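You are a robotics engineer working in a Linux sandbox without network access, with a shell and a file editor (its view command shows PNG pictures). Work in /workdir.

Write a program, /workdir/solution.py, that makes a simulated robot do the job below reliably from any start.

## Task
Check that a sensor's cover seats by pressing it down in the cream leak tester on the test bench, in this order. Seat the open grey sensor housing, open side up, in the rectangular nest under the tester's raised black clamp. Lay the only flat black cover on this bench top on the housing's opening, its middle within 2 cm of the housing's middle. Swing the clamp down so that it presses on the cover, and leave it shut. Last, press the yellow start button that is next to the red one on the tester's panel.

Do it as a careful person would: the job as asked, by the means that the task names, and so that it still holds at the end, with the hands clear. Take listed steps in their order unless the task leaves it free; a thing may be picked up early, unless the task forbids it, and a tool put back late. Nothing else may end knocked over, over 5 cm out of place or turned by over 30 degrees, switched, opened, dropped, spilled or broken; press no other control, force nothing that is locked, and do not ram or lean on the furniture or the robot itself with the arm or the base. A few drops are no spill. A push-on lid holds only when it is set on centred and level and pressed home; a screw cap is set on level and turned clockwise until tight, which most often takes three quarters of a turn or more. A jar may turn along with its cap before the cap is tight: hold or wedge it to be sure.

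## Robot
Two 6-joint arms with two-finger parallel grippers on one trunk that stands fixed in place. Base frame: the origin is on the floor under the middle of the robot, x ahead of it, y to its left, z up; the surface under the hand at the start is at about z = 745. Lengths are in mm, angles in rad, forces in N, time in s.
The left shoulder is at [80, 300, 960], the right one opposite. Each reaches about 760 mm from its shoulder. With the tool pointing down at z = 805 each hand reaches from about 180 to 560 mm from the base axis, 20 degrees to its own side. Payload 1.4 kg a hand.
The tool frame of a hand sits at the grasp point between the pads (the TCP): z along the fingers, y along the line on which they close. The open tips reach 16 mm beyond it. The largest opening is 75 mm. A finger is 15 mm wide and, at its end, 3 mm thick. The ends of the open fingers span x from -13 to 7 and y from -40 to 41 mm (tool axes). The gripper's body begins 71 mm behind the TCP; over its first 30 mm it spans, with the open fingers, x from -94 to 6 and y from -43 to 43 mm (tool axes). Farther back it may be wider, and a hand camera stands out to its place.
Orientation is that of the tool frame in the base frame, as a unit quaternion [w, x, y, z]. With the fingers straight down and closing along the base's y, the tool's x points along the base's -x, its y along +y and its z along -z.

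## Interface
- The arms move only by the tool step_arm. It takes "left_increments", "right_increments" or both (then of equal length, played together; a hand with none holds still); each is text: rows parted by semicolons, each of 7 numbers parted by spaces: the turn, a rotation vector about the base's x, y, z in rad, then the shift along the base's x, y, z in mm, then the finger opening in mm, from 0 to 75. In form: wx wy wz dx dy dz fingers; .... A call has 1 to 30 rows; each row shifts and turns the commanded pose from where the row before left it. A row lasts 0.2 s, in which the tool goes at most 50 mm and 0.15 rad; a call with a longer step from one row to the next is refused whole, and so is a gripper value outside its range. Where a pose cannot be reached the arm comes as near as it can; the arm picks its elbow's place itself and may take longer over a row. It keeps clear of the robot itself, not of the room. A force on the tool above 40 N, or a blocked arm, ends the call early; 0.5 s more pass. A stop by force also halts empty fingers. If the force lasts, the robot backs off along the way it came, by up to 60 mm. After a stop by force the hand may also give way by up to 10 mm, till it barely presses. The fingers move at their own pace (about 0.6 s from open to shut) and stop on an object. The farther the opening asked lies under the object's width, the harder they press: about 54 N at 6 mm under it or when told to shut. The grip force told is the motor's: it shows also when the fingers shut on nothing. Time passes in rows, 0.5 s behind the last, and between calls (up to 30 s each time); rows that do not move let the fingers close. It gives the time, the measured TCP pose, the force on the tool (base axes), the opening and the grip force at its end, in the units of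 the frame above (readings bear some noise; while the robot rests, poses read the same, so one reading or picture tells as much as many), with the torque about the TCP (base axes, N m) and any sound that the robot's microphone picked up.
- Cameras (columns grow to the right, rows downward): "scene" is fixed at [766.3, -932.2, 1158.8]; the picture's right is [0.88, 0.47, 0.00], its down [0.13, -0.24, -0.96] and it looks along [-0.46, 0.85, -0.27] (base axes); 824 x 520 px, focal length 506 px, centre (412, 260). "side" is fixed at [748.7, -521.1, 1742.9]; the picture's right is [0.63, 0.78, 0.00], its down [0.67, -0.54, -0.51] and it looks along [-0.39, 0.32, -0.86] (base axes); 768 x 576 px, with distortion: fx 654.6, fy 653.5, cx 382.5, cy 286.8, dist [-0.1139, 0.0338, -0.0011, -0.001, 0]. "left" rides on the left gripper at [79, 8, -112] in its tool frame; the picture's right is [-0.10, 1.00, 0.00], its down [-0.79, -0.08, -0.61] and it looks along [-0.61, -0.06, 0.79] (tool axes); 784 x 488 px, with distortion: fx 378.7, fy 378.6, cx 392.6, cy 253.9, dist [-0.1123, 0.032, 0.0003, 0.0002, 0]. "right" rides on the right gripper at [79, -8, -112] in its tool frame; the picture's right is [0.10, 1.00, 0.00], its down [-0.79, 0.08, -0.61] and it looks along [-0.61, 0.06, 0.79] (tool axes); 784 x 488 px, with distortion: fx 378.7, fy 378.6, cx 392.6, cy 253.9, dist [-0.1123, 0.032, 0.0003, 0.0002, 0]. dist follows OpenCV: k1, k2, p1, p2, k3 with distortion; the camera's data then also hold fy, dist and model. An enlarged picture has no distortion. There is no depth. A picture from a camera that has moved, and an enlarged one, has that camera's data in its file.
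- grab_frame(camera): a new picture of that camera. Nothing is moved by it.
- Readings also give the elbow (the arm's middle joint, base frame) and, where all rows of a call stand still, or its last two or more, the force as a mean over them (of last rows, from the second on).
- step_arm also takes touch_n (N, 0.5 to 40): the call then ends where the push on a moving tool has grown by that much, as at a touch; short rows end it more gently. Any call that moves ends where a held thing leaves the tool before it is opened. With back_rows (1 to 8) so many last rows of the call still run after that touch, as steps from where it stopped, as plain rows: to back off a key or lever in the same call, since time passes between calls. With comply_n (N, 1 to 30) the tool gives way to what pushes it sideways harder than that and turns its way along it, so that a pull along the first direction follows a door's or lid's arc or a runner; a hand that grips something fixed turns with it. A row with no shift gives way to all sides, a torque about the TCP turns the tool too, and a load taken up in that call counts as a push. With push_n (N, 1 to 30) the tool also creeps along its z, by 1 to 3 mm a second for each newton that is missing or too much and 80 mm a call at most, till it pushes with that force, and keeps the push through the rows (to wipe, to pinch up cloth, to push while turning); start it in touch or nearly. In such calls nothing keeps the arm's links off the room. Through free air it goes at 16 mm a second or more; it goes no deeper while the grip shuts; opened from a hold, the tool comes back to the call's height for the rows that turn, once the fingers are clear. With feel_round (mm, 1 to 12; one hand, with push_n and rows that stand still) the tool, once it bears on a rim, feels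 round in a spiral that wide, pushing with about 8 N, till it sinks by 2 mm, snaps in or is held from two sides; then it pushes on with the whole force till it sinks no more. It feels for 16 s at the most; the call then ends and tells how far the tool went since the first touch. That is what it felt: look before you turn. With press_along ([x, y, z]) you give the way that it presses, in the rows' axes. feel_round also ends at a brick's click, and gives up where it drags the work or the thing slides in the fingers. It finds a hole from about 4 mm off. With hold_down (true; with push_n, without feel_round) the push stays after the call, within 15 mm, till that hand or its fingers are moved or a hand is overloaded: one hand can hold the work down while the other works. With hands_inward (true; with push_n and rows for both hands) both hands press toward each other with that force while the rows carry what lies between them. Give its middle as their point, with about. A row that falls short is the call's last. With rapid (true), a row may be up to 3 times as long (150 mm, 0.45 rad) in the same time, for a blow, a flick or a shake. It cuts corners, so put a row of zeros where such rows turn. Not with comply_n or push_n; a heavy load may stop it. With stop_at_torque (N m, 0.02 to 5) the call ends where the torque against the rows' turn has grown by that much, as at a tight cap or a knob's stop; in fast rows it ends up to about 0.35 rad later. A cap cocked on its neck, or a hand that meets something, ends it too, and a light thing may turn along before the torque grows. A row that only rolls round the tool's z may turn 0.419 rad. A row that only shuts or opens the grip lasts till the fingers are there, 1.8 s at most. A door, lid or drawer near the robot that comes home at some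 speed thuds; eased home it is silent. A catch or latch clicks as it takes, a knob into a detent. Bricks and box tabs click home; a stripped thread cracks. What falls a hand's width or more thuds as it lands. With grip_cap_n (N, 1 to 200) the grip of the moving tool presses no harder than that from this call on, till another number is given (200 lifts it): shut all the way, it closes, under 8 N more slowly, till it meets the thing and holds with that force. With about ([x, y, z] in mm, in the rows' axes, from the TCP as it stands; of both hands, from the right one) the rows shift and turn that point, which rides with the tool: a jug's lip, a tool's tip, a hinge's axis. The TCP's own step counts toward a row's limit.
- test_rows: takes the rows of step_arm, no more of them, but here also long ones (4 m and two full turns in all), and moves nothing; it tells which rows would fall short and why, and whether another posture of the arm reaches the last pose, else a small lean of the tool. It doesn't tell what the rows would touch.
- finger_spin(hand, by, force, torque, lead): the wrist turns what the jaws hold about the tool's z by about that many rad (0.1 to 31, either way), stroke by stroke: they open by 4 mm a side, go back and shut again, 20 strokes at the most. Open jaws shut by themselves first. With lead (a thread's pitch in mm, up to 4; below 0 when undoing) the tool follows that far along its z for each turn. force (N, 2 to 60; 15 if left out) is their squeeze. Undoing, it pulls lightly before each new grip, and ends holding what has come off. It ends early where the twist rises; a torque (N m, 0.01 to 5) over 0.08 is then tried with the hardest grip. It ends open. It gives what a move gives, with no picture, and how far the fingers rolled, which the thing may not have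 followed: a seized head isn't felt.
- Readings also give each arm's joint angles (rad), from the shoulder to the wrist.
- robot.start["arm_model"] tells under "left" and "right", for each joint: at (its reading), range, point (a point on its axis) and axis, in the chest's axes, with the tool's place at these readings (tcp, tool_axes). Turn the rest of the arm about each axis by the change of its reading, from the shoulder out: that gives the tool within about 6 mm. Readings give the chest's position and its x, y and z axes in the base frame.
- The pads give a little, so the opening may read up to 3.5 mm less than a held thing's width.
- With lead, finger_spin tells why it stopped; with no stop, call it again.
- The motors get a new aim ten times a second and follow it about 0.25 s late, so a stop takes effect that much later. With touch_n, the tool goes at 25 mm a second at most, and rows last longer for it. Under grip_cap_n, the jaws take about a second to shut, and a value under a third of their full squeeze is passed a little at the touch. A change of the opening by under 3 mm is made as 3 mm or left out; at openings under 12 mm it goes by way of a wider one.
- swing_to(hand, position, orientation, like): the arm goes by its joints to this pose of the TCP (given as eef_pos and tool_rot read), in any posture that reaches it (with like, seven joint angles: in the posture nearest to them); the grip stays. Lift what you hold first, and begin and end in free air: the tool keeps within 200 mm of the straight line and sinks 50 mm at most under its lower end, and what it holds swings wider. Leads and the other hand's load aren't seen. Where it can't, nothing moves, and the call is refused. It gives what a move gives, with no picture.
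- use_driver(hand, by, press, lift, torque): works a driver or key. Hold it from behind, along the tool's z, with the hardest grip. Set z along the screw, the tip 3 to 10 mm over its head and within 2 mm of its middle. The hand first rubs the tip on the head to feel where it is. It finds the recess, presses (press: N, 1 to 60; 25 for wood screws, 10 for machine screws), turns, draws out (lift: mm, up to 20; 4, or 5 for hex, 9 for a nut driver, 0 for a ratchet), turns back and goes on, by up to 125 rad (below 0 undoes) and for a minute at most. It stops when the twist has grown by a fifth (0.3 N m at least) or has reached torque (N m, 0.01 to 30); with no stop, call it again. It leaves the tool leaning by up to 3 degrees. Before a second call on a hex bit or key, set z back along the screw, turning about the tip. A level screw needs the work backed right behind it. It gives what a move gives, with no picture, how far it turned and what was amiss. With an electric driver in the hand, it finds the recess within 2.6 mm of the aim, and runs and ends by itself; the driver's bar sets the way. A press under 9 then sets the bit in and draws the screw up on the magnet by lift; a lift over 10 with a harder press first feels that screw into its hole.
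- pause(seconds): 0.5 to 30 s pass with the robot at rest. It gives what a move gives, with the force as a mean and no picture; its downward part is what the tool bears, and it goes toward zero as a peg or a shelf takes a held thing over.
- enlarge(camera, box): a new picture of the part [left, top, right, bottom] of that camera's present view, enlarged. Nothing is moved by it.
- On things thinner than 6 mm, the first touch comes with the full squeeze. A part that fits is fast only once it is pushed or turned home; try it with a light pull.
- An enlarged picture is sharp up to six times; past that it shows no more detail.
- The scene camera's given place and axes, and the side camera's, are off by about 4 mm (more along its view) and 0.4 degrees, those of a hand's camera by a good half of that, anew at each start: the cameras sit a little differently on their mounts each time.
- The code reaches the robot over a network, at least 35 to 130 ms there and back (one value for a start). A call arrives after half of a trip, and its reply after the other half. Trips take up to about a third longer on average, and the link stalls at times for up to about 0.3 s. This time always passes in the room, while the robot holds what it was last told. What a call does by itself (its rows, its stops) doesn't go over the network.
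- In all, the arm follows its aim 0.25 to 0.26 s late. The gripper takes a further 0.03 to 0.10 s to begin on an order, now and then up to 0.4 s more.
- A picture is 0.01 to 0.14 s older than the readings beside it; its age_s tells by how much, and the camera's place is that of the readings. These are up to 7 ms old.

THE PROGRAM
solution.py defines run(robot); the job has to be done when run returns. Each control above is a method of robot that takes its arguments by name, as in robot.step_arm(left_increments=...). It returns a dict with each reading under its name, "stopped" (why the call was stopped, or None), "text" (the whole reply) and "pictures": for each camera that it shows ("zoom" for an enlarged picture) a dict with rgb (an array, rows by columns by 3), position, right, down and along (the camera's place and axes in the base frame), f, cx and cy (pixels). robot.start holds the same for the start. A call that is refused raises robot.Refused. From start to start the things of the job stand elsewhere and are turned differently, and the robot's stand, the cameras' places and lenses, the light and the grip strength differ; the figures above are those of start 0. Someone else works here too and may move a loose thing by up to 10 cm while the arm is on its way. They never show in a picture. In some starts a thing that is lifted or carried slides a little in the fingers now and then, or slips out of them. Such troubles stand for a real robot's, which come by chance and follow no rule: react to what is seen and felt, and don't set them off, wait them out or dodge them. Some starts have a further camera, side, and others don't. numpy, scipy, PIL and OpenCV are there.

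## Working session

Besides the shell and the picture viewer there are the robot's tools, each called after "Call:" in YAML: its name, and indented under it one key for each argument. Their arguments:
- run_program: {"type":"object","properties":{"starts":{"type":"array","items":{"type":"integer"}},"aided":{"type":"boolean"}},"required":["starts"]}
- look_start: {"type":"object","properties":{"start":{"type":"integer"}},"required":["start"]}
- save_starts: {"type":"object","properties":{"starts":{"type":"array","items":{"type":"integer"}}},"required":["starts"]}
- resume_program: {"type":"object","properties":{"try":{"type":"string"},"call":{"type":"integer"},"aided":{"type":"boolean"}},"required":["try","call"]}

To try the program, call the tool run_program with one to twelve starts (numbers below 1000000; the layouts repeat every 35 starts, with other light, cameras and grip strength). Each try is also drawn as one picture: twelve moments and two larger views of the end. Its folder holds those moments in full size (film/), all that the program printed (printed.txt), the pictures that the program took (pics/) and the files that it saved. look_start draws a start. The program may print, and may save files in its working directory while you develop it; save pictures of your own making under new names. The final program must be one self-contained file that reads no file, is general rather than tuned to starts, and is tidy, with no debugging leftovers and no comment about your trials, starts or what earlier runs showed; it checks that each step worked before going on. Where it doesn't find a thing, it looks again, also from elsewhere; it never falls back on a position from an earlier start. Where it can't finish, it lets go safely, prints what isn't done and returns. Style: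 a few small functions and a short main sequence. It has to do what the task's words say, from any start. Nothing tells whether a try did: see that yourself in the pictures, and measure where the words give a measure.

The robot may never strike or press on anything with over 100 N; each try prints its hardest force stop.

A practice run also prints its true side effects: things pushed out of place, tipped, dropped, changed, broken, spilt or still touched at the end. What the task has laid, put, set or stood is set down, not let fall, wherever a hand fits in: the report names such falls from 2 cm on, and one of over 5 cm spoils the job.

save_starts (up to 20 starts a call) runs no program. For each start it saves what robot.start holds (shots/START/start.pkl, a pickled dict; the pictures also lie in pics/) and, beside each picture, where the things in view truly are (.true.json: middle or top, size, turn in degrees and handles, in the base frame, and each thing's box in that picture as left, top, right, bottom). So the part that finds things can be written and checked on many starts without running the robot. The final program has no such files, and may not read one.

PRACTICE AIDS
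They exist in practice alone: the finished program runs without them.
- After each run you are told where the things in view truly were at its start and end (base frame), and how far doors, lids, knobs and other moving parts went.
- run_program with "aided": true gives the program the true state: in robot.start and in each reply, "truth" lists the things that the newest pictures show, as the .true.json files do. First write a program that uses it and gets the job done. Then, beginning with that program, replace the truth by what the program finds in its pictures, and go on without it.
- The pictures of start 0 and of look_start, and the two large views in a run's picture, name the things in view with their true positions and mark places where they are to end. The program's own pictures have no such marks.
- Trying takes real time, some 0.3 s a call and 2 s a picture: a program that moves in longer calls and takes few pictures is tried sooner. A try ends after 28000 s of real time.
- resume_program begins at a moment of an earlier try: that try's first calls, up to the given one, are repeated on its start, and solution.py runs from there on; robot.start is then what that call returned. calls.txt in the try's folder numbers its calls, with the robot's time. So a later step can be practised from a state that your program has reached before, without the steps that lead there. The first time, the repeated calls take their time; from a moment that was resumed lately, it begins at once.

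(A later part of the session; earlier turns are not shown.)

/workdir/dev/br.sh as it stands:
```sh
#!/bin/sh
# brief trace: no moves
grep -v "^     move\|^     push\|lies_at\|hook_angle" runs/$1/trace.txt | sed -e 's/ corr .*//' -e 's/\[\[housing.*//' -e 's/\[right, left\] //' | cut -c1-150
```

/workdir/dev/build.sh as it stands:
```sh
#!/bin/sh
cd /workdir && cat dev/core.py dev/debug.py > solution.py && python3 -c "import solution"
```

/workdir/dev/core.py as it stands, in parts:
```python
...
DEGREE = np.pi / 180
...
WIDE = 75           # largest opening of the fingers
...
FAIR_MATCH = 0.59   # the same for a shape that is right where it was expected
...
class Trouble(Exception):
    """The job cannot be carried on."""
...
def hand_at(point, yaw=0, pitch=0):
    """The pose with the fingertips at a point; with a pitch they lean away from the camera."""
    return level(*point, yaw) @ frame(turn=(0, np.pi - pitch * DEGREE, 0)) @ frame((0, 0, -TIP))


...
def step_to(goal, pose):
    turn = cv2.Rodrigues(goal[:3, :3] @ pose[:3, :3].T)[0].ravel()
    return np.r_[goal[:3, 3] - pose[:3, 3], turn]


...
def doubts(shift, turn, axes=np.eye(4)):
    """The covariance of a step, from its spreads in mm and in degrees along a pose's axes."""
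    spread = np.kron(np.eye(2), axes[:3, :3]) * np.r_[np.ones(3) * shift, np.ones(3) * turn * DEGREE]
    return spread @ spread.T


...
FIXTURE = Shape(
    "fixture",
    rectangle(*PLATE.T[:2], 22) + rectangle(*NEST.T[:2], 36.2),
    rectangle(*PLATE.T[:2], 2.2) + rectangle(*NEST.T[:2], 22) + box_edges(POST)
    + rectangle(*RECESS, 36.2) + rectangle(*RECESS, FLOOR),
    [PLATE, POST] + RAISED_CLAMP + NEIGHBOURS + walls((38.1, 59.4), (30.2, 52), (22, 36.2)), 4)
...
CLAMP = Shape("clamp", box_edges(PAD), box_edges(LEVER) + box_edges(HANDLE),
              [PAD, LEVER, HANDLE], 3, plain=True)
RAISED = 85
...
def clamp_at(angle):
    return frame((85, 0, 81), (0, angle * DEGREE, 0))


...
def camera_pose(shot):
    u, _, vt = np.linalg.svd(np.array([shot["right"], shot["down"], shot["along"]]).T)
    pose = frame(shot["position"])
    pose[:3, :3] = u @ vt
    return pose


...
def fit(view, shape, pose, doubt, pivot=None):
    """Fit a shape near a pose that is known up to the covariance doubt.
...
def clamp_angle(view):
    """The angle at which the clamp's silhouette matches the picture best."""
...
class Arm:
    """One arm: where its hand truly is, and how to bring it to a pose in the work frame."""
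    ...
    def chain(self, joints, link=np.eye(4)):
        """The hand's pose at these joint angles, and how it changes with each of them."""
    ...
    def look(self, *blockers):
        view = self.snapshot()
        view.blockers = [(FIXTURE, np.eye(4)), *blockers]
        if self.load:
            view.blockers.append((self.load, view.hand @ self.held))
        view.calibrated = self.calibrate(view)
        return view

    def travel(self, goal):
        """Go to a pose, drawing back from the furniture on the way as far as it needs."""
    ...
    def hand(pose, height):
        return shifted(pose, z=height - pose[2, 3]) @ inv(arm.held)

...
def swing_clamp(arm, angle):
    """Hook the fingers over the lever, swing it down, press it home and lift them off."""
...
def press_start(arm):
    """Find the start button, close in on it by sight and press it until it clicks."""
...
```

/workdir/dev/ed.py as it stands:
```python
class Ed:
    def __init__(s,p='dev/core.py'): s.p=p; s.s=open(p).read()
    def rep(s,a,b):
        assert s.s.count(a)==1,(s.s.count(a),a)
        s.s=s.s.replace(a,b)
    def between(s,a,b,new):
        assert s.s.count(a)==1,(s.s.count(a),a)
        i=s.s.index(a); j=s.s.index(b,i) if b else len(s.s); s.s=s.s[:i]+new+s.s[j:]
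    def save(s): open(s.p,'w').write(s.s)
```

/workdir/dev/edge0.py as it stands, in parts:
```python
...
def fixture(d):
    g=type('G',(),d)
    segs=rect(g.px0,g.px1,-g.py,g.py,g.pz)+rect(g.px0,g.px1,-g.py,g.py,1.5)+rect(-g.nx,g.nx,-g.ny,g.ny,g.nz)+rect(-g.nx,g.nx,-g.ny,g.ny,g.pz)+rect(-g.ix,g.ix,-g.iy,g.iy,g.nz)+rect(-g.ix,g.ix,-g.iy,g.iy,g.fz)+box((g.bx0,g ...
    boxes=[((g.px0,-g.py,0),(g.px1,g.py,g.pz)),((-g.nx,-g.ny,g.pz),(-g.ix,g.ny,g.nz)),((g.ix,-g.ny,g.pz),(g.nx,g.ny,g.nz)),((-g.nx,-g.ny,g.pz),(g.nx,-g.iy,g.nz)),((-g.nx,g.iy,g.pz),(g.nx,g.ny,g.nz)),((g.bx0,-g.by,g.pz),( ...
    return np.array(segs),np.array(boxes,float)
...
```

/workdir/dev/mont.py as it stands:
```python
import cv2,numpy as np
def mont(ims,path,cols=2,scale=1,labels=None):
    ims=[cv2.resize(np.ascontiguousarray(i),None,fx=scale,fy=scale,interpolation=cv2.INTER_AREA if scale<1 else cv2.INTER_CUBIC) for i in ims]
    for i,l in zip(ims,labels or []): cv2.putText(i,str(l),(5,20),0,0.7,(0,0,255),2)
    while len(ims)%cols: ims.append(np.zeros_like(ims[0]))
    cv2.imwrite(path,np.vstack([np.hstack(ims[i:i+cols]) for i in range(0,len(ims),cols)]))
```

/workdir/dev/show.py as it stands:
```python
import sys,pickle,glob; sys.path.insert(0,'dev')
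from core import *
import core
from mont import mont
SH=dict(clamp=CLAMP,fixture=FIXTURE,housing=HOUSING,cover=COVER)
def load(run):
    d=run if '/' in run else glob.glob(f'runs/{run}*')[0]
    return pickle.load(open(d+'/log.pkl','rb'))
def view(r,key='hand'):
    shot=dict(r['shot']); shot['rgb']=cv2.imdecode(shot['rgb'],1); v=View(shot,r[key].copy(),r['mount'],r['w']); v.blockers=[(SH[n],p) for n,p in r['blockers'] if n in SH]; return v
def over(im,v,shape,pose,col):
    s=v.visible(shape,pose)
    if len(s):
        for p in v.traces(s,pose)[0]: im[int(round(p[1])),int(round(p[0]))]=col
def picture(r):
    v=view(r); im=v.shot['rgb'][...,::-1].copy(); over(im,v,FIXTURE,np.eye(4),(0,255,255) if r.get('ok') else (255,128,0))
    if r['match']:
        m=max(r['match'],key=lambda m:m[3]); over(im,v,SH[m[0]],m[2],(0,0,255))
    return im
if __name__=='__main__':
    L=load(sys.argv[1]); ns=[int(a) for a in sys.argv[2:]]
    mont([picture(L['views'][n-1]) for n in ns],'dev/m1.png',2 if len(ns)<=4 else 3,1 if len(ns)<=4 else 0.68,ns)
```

```bash
cd /workdir && sed -n '/>> shut_clamp/,/<< shut_clamp/p' runs/021_start21/trace.txt | grep -v hook_angle | cut -c1-175; echo; sh dev/br.sh 021_start28 | sed -n '/bring.*cover/,/take -> True/p'
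```

```text
>> shut_clamp right [[housing, (1.8 -0.4 30.9 | yaw 90.0 tilt 0.6)]]
     move r 1 (-139.2 0.0 193.1 | yaw -0.0 tilt 35.0) err [-0.5 -0.4 -1. ] 0.2 F [3. 2. 1.] w 74.8 t 195.3
  look v29 right (-141.6 0.2 193.2 | yaw 0.3 tilt 35.4) fix q 0.84 corr [-2.8 -0.3 -0.9] [ 0.2 -0.3  0.4] play [-1.3 -0.1 -0.6] off [ 0.  -0.  -0.1 -2.4  1.3 -0.3]
   clamp_angle v29 -> 82.00 
>> swing_clamp right 85
     move r 1 (97.3 0.0 225.3 | yaw -0.0 tilt 45.0) err [ 1.3 -1.2  5.9] 0.3 F [7. 5. 1.] w 27.9 t 199.2
     move r 1 (97.3 0.0 210.3 | yaw -0.0 tilt 45.0) err [ -7.3  -1.6 -14.3] 2.6 F [-3. -1. -0.] w 27.9 t 200.8
     move r 1 (97.3 0.0 210.3 | yaw -0.0 tilt 45.0) err [0.5 0.2 7.2] 0.4 F [3. 3. 0.] w 27.9 t 202.1
     move r 1 (97.3 0.0 210.3 | yaw -0.0 tilt 45.0) err [-0.5  1.   2. ] 0.4 F [-3. -1. -1.] w 27.9 t 203.3
     move r 1 (95.3 0.0 186.5 | yaw -0.0 tilt 45.0) err [-0.7  1.4  4.7] 0.5 F [-6. -1. -4.] w 27.9 t 205.2
     push [ 88.6  -1.8 182.8] err [-10.    1.8  -8.7] [-0.5  2.5  0.5] F [-4. -3. -2.] lag [ 0.5 -1.   1.   1.7 -0.3  0.7] t 207.5
     push [ 68.9  -1.9 178.2] err [-6.4  1.8 -8.8] [-0.1  2.   0.7] F [8. 1. 2.] lag [ 0.7 -0.5  1.4  2.8 -1.2  0.8] t 209.7
     push [ 40.9  -0.6 162.5] err [ 4.8  0.6 -1.7] [ 0.2 -0.7  0.3] F [6. 1. 1.] lag [ 0.5  0.   1.   1.8 -1.3  0.3] t 211.9
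     push [ 24.8   1.8 149.3] err [ 2.1 -1.7 -4.4] [-0.1  0.1 -0.6] F [-3. -3. -0.] lag [ 0.3  0.7  0.8  1.6 -1.1  0.7] t 214.1
     push [  9.8   2.6 126. ] err [ 5.2 -2.6  2.2] [-0.1 -0.9 -0.4] F [-7. -2.  0.] lag [-0.   0.9  0.1  1.2 -0.7  0.5] t 216.3
     push [  3.    1.4 103.9] err [ 2.7 -1.4 -0.5] [ 0.  -0.4  0. ] F [3. 2. 2.] lag [-0.2  1.   0.2  0.7 -0.6  0.3] t 218.6
>> press right (-0.4 0.0 103.3 | yaw -0.0 tilt 15.0) [ 0  0 -1]
  !! call 123 None ['heard: click']
     push [-2.7 -2.  89.3] err [ 6.   1.9 14.5] [ 0.3 -1.9  0.2] F [10.  5.  5.] lag [-0.1  0.5  1.6  0.1 -0.2  0.1] t 220.0
     push [-2.1 -1.2 89.7] err [ 5.6  1.2 -0.5] [-0.  -1.   0.1] F [-4. -1.  6.] lag [-0.1  3.   0.6  0.3  0.2 -0.1] t 221.3
     push [-2.1 -1.6 89.1] err [5.4 1.5 0.5] [ 0.4 -1.7  0.1] F [ 0.  0. 11.] lag [-0.1  2.8  4.6 -2.7  0.4 -0.3] t 222.5
<< press -> None 7.8s
     move r 1 (-15.7 -0.7 166.2 | yaw -0.1 tilt 13.4) err [1.3 1.8 7.9] 0.9 F [ 6.  1. -1.] w 27.9 t 225.8
<< swing_clamp -> None 38.8s
     move r 1 (-139.2 0.0 193.1 | yaw -0.0 tilt 35.0) err [5.7 5.3 8.2] 1.6 F [-1. -2. -3.] w 75.0 t 228.4
  look v30 right (-144.9 -5.3 184.9 | yaw 0.3 tilt 33.6) fix q 0.67
   clamp_angle v30 -> 12.00 
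>> swing_clamp right 12.00
     move r 1 (9.3 0.0 178.6 | yaw -0.0 tilt 19.2) err [2.5 0.2 6. ] 2.0 F [-2.  0. -1.] w 28.1 t 231.8
     move r 1 (9.3 0.0 163.6 | yaw -0.0 tilt 19.2) err [2.5 2.1 8.2] 0.7 F [1. 1. 1.] w 28.1 t 232.9
     move r 1 (9.3 0.0 163.6 | yaw -0.0 tilt 19.2) err [ 3.9  2.7 14. ] 0.2 F [-8. -3. -3.] w 28.1 t 234.3
     move r 1 (9.3 0.0 163.6 | yaw -0.0 tilt 19.2) err [ 0.   0.3 -7.1] 2.4 F [9. 3. 1.] w 28.1 t 235.6
     move r 1 (9.3 0.0 163.6 | yaw -0.0 tilt 19.2) err [ 9.4  3.4 12.2] 0.9 F [ 2. -0.  1.] w 28.1 t 237.0
     move r 1 (7.3 0.0 121.6 | yaw -0.0 tilt 19.2) err [1.6 1.3 6.3] 0.6 F [-4. -1. -0.] w 28.1 t 239.2
>> press right (-0.4 0.0 103.3 | yaw -0.0 tilt 15.0) [ 0  0 -1]
     push [ 1.2 -0.2 95.9] err [2.4 0.1 4.3] [ 0.6 -0.5 -0.3] F [3. 1. 2.] lag [-0.1  0.5  1.6 -0.4 -0.2  0.5] t 240.8
     push [-2.4 -2.8 90. ] err [5.8 2.7 5.8] [ 0.6 -1.3  0. ] F [ 1. -0.  5.] lag [-0.   2.6 -0.   0.3 -0.2  0.5] t 241.9
     push [-2.2 -2.4 89.8] err [5.5 2.2 0.1] [ 0.5 -1.6  0. ] F [ 4.  2. 10.] lag [-0.   3.1  2.7 -1.9 -0.1  0.5] t 243.1
     push [-2.8 -2.  89.4] err [6.2 2.  0.3] [ 0.2 -1.2 -0. ] F [-9. -4. 12.] lag [ 0.   5.7  1.2 -1.6  0.2  0.5] t 244.2
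     push [-3.7 -1.1 88. ] err [6.9 1.  1.3] [ 0.5 -1.9 -0. ] F [-2. -2. 18.] lag [-0.1  6.1  3.9 -4.   0.5  0.3] t 245.4
     push [-3.7 -2.5 87.6] err [7.  2.5 0.2] [ 0.3 -1.7  0. ] F [-9. -3. 22.] lag [ 0.   7.8  4.4 -5.1  0.9  0.3] t 246.8
     push [-4.4 -2.3 87.1] err [7.7 2.2 0.4] [ 0.3 -1.8 -0.1] F [-5. -2. 26.] lag [ 0.   9.3  5.  -6.5  1.3  0.3] t 247.9
     push [-7.3 -3.8 79.7] err [10.3  3.5  7.3] [ 0.8 -2.6  0.1] F [-3. -2. 31.] lag [ 0.1 10.6  4.5 -7.5  1.5  0.2] t 249.4
     push [-6.9 -3.7 79.7] err [10.   3.5 -0.1] [ 0.7 -2.4 -0. ] F [-6. -2. 36.] lag [ 0.1 11.9  5.7 -9.9  1.8  0.2] t 250.8
<< press -> None 19.7s
     move r 1 (-17.7 -3.0 167.8 | yaw -0.1 tilt 13.9) err [ 0.8  2.  -3.5] 1.3 F [6. 2. 1.] w 28.1 t 254.5
<< swing_clamp -> None 33.9s
     move r 1 (-139.2 0.0 193.1 | yaw -0.0 tilt 35.0) err [7.3 4.7 8.4] 1.7 F [-1. -2. -3.] w 74.8 t 256.9
  look v31 right (-152.3 -9.1 176.9 | yaw 0.1 tilt 32.3) fix q 0.71 corr [-5.9 -4.4 -7.8] [-0.8  1.3  0. ] play [-6.1 -3.3 -6.2] off [ 0.  -0.7  0.6 -2.3  1.3 -0.5]
   clamp_angle v31 -> 0.00 
<< shut_clamp -> None 88.0s

>> bring cover (-0.6 -1.1 52.9 | yaw -89.9 tilt 0.5) v1 
>> search cover v1 
    match cover (-69.5 -209.3 -1.8 | yaw -24.9 tilt 0.9) q 0.99 in tool [-102.4 -248.4  326.5]
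   find v1 cover -> (-69.5 -209.3 -1.8 | yaw -24.9 tilt 0.9) 
<< search -> (-69.5 -209.3 -1.8 | yaw -24.9 tilt 0.9) 
   plan cover (-69.5 -209.3 -1.8 | yaw -24.9 tilt 0.9) (-0.6 -1.1 52.9 | yaw -89.9 tilt 0.5) -> [right, (-0.0 0.0 17.0 | yaw -0.0 tilt 0.0), (-0.6 -1.
>> take right cover (-69.5 -209.3 -1.8 | yaw -24.9 tilt 0.9) (-0.0 0.0 17.0 | yaw -0.0 tilt 0.0) 
  look v10 right (-71.7 -204.9 77.1 | yaw -25.3 tilt 1.1) fix q 0.68
    match cover (-72.2 -207.1 -0.4 | yaw -25.9 tilt 0.7) q 0.99 in tool [-0.1 -3.7 77.5]
  look v11 right (-72.9 -208.9 27.4 | yaw -25.9 tilt 1.0) fix q 0.00
    match cover None q 0.00 in tool None
<< take -> False 15.7s
>> let_go right cover
<< let_go -> None 10.5s
  look v12 right (-74.6 -209.0 92.3 | yaw -25.9 tilt 1.5) fix q 0.69
>> search cover v12 
    match cover None q 0.00 in tool None
    match cover None q 0.00 in tool None
    match cover None q 0.00 in tool None
   find v12 cover -> None 
  look v13 right (-221.9 -62.6 293.1 | yaw 0.4 tilt 11.6) fix q 0.91
    match cover None q 0.00 in tool None
    match cover None q 0.00 in tool None
    match cover None q 0.00 in tool None
   find v13 cover -> None 
>> survey left
  look v14 left (-225.4 268.3 284.7 | yaw -32.1 tilt 14.1) fix q 0.88
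<< survey -> v14 9.9s
  look v15 left (-231.4 261.3 286.4 | yaw -0.8 tilt 11.7) fix q 0.97
    match cover None q 0.00 in tool None
    match cover None q 0.00 in tool None
    match cover None q 0.00 in tool None
    match cover (8.7 -174.5 -0.8 | yaw -22.5 tilt 0.2) q 1.00 in tool [-182.7 -430.8  333.2]
    match cover (8.7 -174.5 -0.7 | yaw -22.5 tilt 0.2) q 1.00 in tool [-182.7 -430.8  333.1]
   find v15 cover -> (8.7 -174.5 -0.8 | yaw -22.5 tilt 0.2) 1.5s
<< search -> (8.7 -174.5 -0.8 | yaw -22.5 tilt 0.2) 31.7s
   plan cover (8.7 -174.5 -0.8 | yaw -22.5 tilt 0.2) (-0.6 -1.1 52.9 | yaw -89.9 tilt 0.5) -> [right, (-2.8 0.0 18.0 | yaw -0.0 tilt 10.0), (-0.6 -1.1
>> take right cover (8.7 -174.5 -0.8 | yaw -22.5 tilt 0.2) (-2.8 0.0 18.0 | yaw -0.0 tilt 10.0) 
  look v16 right (7.4 -172.7 82.0 | yaw -22.0 tilt 9.5) fix q 0.78
    match cover (6.4 -173.3 3.4 | yaw -21.9 tilt 1.3) q 0.97 in tool [13.5 -0.2 77.5]
  look v17 right (4.4 -174.0 32.6 | yaw -22.2 tilt 9.6) fix q 0.00
    match cover (6.4 -172.3 3.2 | yaw -21.8 tilt 1.9) q 1.00 in tool [ 3.7  2.9 29.1]
  look v18 right (4.5 -170.7 21.4 | yaw -21.7 tilt 9.4) fix q 0.00
    match cover (7.6 -169.8 2.4 | yaw -21.6 tilt 1.7) q 0.99 in tool [ 0.6  2.5 19.1]
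  look v19 right (9.1 -165.6 25.1 | yaw -22.2 tilt 9.7) fix q 0.75
    match cover (11.6 -166.9 6.4 | yaw -22.3 tilt 2.1) q 0.98 in tool [ 0.4 -0.  18.9]
<< take -> True 28.2s
```

```bash
cd /workdir && cat > dev/drift.py <<'E'
import sys; sys.path.insert(0,'dev')
from show import *
np.set_printoptions(precision=1,suppress=True,linewidth=200)
class R: pass
for d in sorted(glob.glob('runs/021*')):
    L=load(d); r=R(); r.start=dict(L['start']); 
    import core
    tm=core.true_mount; core.true_mount=lambda s,m,o:m
    r.start['pictures']={s:dict(right=[1,0,0],down=[0,1,0],along=[0,0,1],position=[0,0,0]) for s in('left','right')}
    A={s:Arm(r,s) for s in ('left','right')}; core.true_mount=tm
    ms={s:[] for s in A}
    for v in L['views']:
        ms[v['side']].append((v['n'],inv(A[v['side']].chain(v['joints'])[0])@camera_pose(v['shot'])))
    out=[]
    for s,l in ms.items():
        if not l: continue
        med=np.median([m[:3,3] for n,m in l],axis=0)
        out+=[(n,np.round(m[:3,3]-med,1).tolist()) for n,m in l if norm(m[:3,3]-med)>1.0]
    print(d,out)
L=load('021_start21')
for i,(n,k,r) in enumerate(L['calls']):
    if 124<=i<=128 and n=='step_arm': print(i,len(k['right_increments'].split(';')),r['clock'],r['right_eef_pos'],r['right_joint angles'])
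print(L['start']['arm_model']['right']['range'])
for n in (29,30,31): v=L['views'][n-1]; print(n,v['shot']['position'],v['shot'].get('age_s'),v['joints']/DEGREE)
E
python3 dev/drift.py; python3 dev/show.py 021_start21 29 30 31
```

```text
runs/021_start17 [(1, [1.0, -0.4, -0.2]), (2, [0.7, -0.8, -0.3]), (3, [0.9, -0.0, 0.5]), (4, [1.0, -0.5, 0.4]), (5, [1.3, -0.5, 0.2]), (24, [1.0, -0.2, -0.3]), (25, [1.4, -0.2, -0.4]), (26, [1.3, -0.6, -0.6]), (27, [1.2, 0.0, -0.9])]
runs/021_start18 [(3, [-0.9, 0.5, -0.0]), (5, [-0.6, 0.8, 0.0]), (1, [-0.7, 0.9, 0.3]), (19, [0.0, 1.3, -0.1]), (20, [0.1, 1.3, 0.0]), (21, [0.4, 1.3, 0.0]), (22, [0.6, 1.3, 0.1]), (29, [1.4, 0.4, -0.5]), (30, [0.6, 1.1, 0.0])]
runs/021_start21 [(11, [-1.2, -0.2, 0.2]), (12, [-1.1, -0.2, -0.2]), (13, [-0.9, 0.3, 0.7]), (14, [-1.2, -0.1, -0.5]), (19, [-0.8, 1.0, 0.2]), (20, [-0.8, 1.1, 0.0]), (21, [-0.4, 1.0, 0.2]), (22, [-0.5, 1.3, 0.2]), (26, [0.2, -0.8, -1.1]), (29, [0.1, 0.8, -0.7]), (30, [0.4, 0.8, -0.8]), (31, [0.5, 0.9, -0.6]), (32, [0.4, 0.9, -1.5]), (33, [0.4, 0.9, -1.5])]
runs/021_start24 [(6, [0.0, 1.2, -0.6]), (7, [-0.1, 1.0, 0.1]), (8, [0.0, 1.2, -0.4]), (9, [-0.0, 0.9, 0.5]), (16, [-0.5, 0.9, 0.3]), (17, [-0.1, 1.3, -0.5]), (22, [1.3, -0.3, -0.4])]
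runs/021_start25 [(11, [-0.4, -1.4, 0.2]), (12, [-0.2, -1.6, 0.0]), (13, [-0.3, -1.0, -0.1]), (14, [-0.3, -1.0, -0.1]), (25, [-1.1, -0.0, -0.1]), (36, [1.0, -0.4, -0.3])]
runs/021_start26 [(1, [-0.9, 0.0, -0.4]), (15, [-0.7, 1.0, -0.1]), (20, [-1.1, -0.5, 0.0]), (22, [-1.2, 0.1, -0.1]), (31, [1.3, 0.2, -0.9])]
runs/021_start27 [(22, [0.0, -1.4, 0.4]), (23, [0.0, -1.3, -0.3]), (24, [-0.4, -1.4, 0.0]), (25, [0.0, -1.1, -0.0]), (33, [1.2, -0.3, -0.2]), (34, [0.9, -0.6, 0.2])]
runs/021_start28 [(6, [-0.0, -1.2, 0.3]), (7, [-0.6, -1.2, 0.6]), (8, [0.1, -1.0, -0.4]), (9, [-0.2, -1.3, -0.2]), (20, [-1.4, -0.1, 0.6]), (23, [-1.3, -0.0, 0.0]), (24, [-1.4, 0.1, 0.1]), (27, [1.0, 0.2, -0.6]), (29, [0.5, 0.0, -1.3]), (30, [0.0, -0.3, -1.7])]
runs/021_start29 [(22, [-0.7, 0.8, -0.0]), (23, [-0.0, 1.3, -0.2]), (24, [-0.2, 1.2, -0.3]), (25, [0.0, 1.2, -0.2]), (31, [0.6, 0.7, -0.5]), (32, [0.7, 0.8, -1.5]), (33, [0.7, 0.6, -1.5])]
runs/021_start30 [(11, [-0.1, -1.3, -0.4]), (19, [0.6, -0.9, 0.3]), (21, [1.2, -0.5, 0.3]), (22, [0.6, -1.2, 0.3])]
124 3 222.5 [538.0, -106.5, 846.5] [0.375, 1.199, 0.0, 0.473, 1.304, 1.641, 0.387]
125 2 223.4 [538.3, -105.8, 848.5] [0.375, 1.189, 0.0, 0.487, 1.295, 1.637, 0.387]
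126 9 225.8 [526.8, -107.9, 899.9] [0.379, 1.119, 0.0, 0.415, 1.422, 1.634, 0.387]
127 10 228.4 [399.1, -110.7, 922.7] [0.581, 0.204, 0.0, 1.862, 0.623, 1.869, 0.511]
[[-2.58309, 3.01942], [-1.53589, 2.05949], [0.0, 0.0], [0.03491, 3.05433], [-1.53589, 1.53589], [0.03491, 3.10669], [-2.05949, 2.05949]]
29 [ 275.5 -112.2  982. ] 0.081 [ 33.8  11.  106.3  34.9 107.5  29.6]
30 [ 273.3 -116.7  978.1] 0.084 [ 33.3  11.7 106.7  35.7 107.1  29.3]
31 [ 271.9 -115.4  977.9] 0.09 [ 33.6  11.7 106.7  36.  107.4  29.7]
```

View /workdir/dev/m1.png

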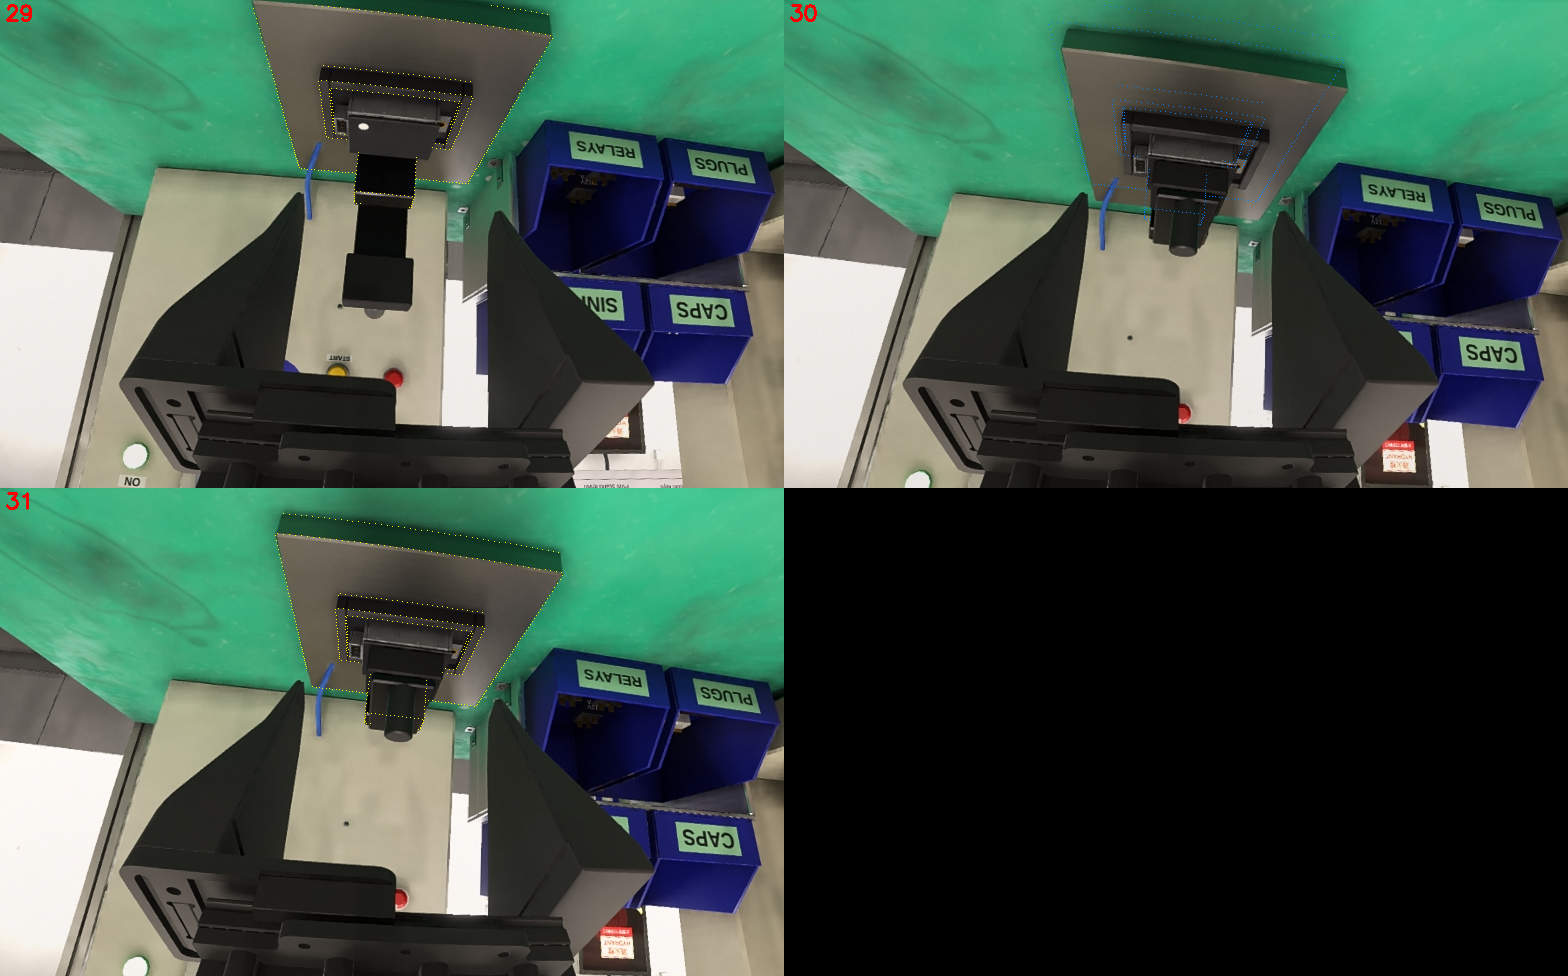

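```bash
cd /workdir && cat > dev/fq3.py <<'E'
import sys; sys.path.insert(0,'dev')
from show import *
from multiprocessing import Pool
np.set_printoptions(precision=1,suppress=True,linewidth=200)
def job(d):
    L=load(d); out=[]
    for r in L['views']:
        if 0<r.get('q',0)<0.72:
            v=view(r,'hand0'); f,n,q=fit(v,FIXTURE,np.eye(4),doubts(4,1),v.hand[:3,3]); s=step_to(inv(f)@v.hand,v.hand)
            q2=None
            if r['by']=='shut_clamp':
                v.blockers.append((CLAMP,clamp_at(0))); q2=round(fit(v,FIXTURE,np.eye(4),doubts(4,1),v.hand[:3,3])[2],2)
            if norm(s[:3])>5 or q2: out.append((q,d[5:],r['n'],r['by'],s[:3],s[3:]/DEGREE,q2))
    return out
with Pool(8) as p: R=p.map(job,sorted(glob.glob('runs/019*')+glob.glob('runs/020*')+glob.glob('runs/021*')))
for o in sorted(sum(R,[]),key=lambda o:o[0]): print('%.2f %s v%d %s'%o[:4],*o[4:])
E
python3 dev/fq3.py
```

```text
0.52 020_start15 v11 bring [-10.3  -1.   -5.2] [ 1.1 -4.3  0.4] None
0.54 021_start29 v12 bring [5.4 6.6 2.2] [-0.1  1.4 -0.9] None
0.59 021_start21 v3 take [4.7 1.3 6.7] [-1.   0.7 -0.9] None
0.65 019_start12 v3 take [ -5.8 -12.2  -6.7] [ 0.5 -1.   0.3] None
0.65 021_start27 v10 bring [6.5 4.9 1. ] [0.3 0.8 0.2] None
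0.67 021_start21 v30 shut_clamp [-7.7 -5.7 -9.7] [-0.9  1.5  0.2] 0.76
0.68 021_start28 v10 take [-2.3  3.5 -5.1] [ 0.2 -1.5 -0.6] None
0.69 019_start14 v21 take [-4.2 -4.3 -3. ] [-0.3 -0.1  0.4] None
0.71 021_start21 v31 shut_clamp [-6.  -4.9 -7.9] [-0.7  1.2  0.1] 0.77
```

```bash
cd /workdir && cat > dev/e22.py <<'E'
import sys; sys.path.insert(0,'dev')
from ed import Ed
e=Ed()
e.rep('''        seen = inv(fixture) @ view.hand
        if quality < FAIR_MATCH + 0.01 * norm(seen[:3, 3] - view.hand[:3, 3]):
            return False
        self.play = np.zeros(6)
''','''        if quality < FAIR_MATCH:
            return False
        seen, self.play = inv(fixture) @ view.hand, np.zeros(6)
''')
e.rep("FAIR_MATCH = 0.59   # the same for a shape that is right where it was expected","FAIR_MATCH = 0.6    # the same for the fixture, once its place is known")
e.between("def shut_clamp(arm, blockers):","def press_start(",'''def sight_clamp(arm, blockers):
    """The clamp's angle, judged from in front in a picture that also shows the fixture."""
    arm.opening = WIDE
    for back, z in ((130, 180), (165, 200), (150, 160)):
        arm.travel(hand_at((-back, 0, z), 0, 35))
        view = arm.look(*blockers)
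        if view.calibrated:
            break
    return clamp_angle(view)


def shut_clamp(arm, blockers):
    """Swing the clamp down until it has clicked home and is seen to stay there."""
    angle = sight_clamp(arm, blockers)
    for tries in range(4):
        swing_clamp(arm, RAISED if angle > RAISED - 8 else angle)
        angle = sight_clamp(arm, blockers + [(CLAMP, clamp_at(0))])
        if angle < 6 and (arm.clicked or tries):
            return
    raise Trouble("the clamp would not stay shut")


''')
e.save()
E
python3 dev/e22.py; sh dev/build.sh; grep -h "clamp_angle" runs/02[01]*/trace.txt | awk '{print $4}' | tr '\n' ' '
```

```text
82.00 0.00 82.00 1.00 82.00 1.00 82.00 0.00 82.00 0.00 82.00 0.00 82.00 0.00 82.00 0.00 82.00 0.00 82.00 0.00 82.00 0.00 82.00 12.00 0.00 82.00 0.00 82.00 0.00 82.00 0.00 82.00 0.00 82.00 0.00 82.00 0.00 82.00 0.00 
```

```bash
cd /workdir && cat > dev/slide.py <<'E'
import sys; sys.path.insert(0,'dev')
from show import *
np.set_printoptions(precision=1,suppress=True,linewidth=200)
for d in sorted(sum((glob.glob(f'runs/{a}*') for a in sys.argv[1:]),[])):
    L=load(d); last=None; out=[]
    for v in L['views']:
        ms=[m for m in v['match'] if m[5]=='in_hand' and m[3]>0]
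        if not ms: continue
        m=ms[-1]; s=step_to(inv(v['hand'])@m[2],inv(v['hand'])@m[1])
        if v['by']!='take' and (norm(s[:3])>2.5 or norm(s[3:])>3*DEGREE): out.append(f"v{v['n']} {m[0]} {s[:3]} {s[3:]/DEGREE} q{m[3]:.2f}")
    nm=[v['n'] for v in L['views'] for m in v['match'] if m[5]=='in_hand' and m[3]==0]
    if out or nm: print(d[5:],*out,'nomatch',nm,sep=' | ')
E
python3 dev/slide.py 019 020 021
```

```text
019_start10 | v20 cover [-1.3 -0.4  2.9] [ 1.1 -2.1 -0.5] q0.88 | nomatch | []
020_start11 | nomatch | [5]
020_start15 | v25 cover [ 1.3  0.3 -2.9] [-1.3  1.5  0.2] q0.88 | nomatch | []
020_start17 | nomatch | [10]
020_start19 | v24 cover [-2.  -0.1  2.1] [-0.5  0.6 -0. ] q0.94 | nomatch | []
021_start25 | v11 housing [-0.3  0.1  5.1] [-0.7 -2.4  0.3] q0.76 | nomatch | []
```

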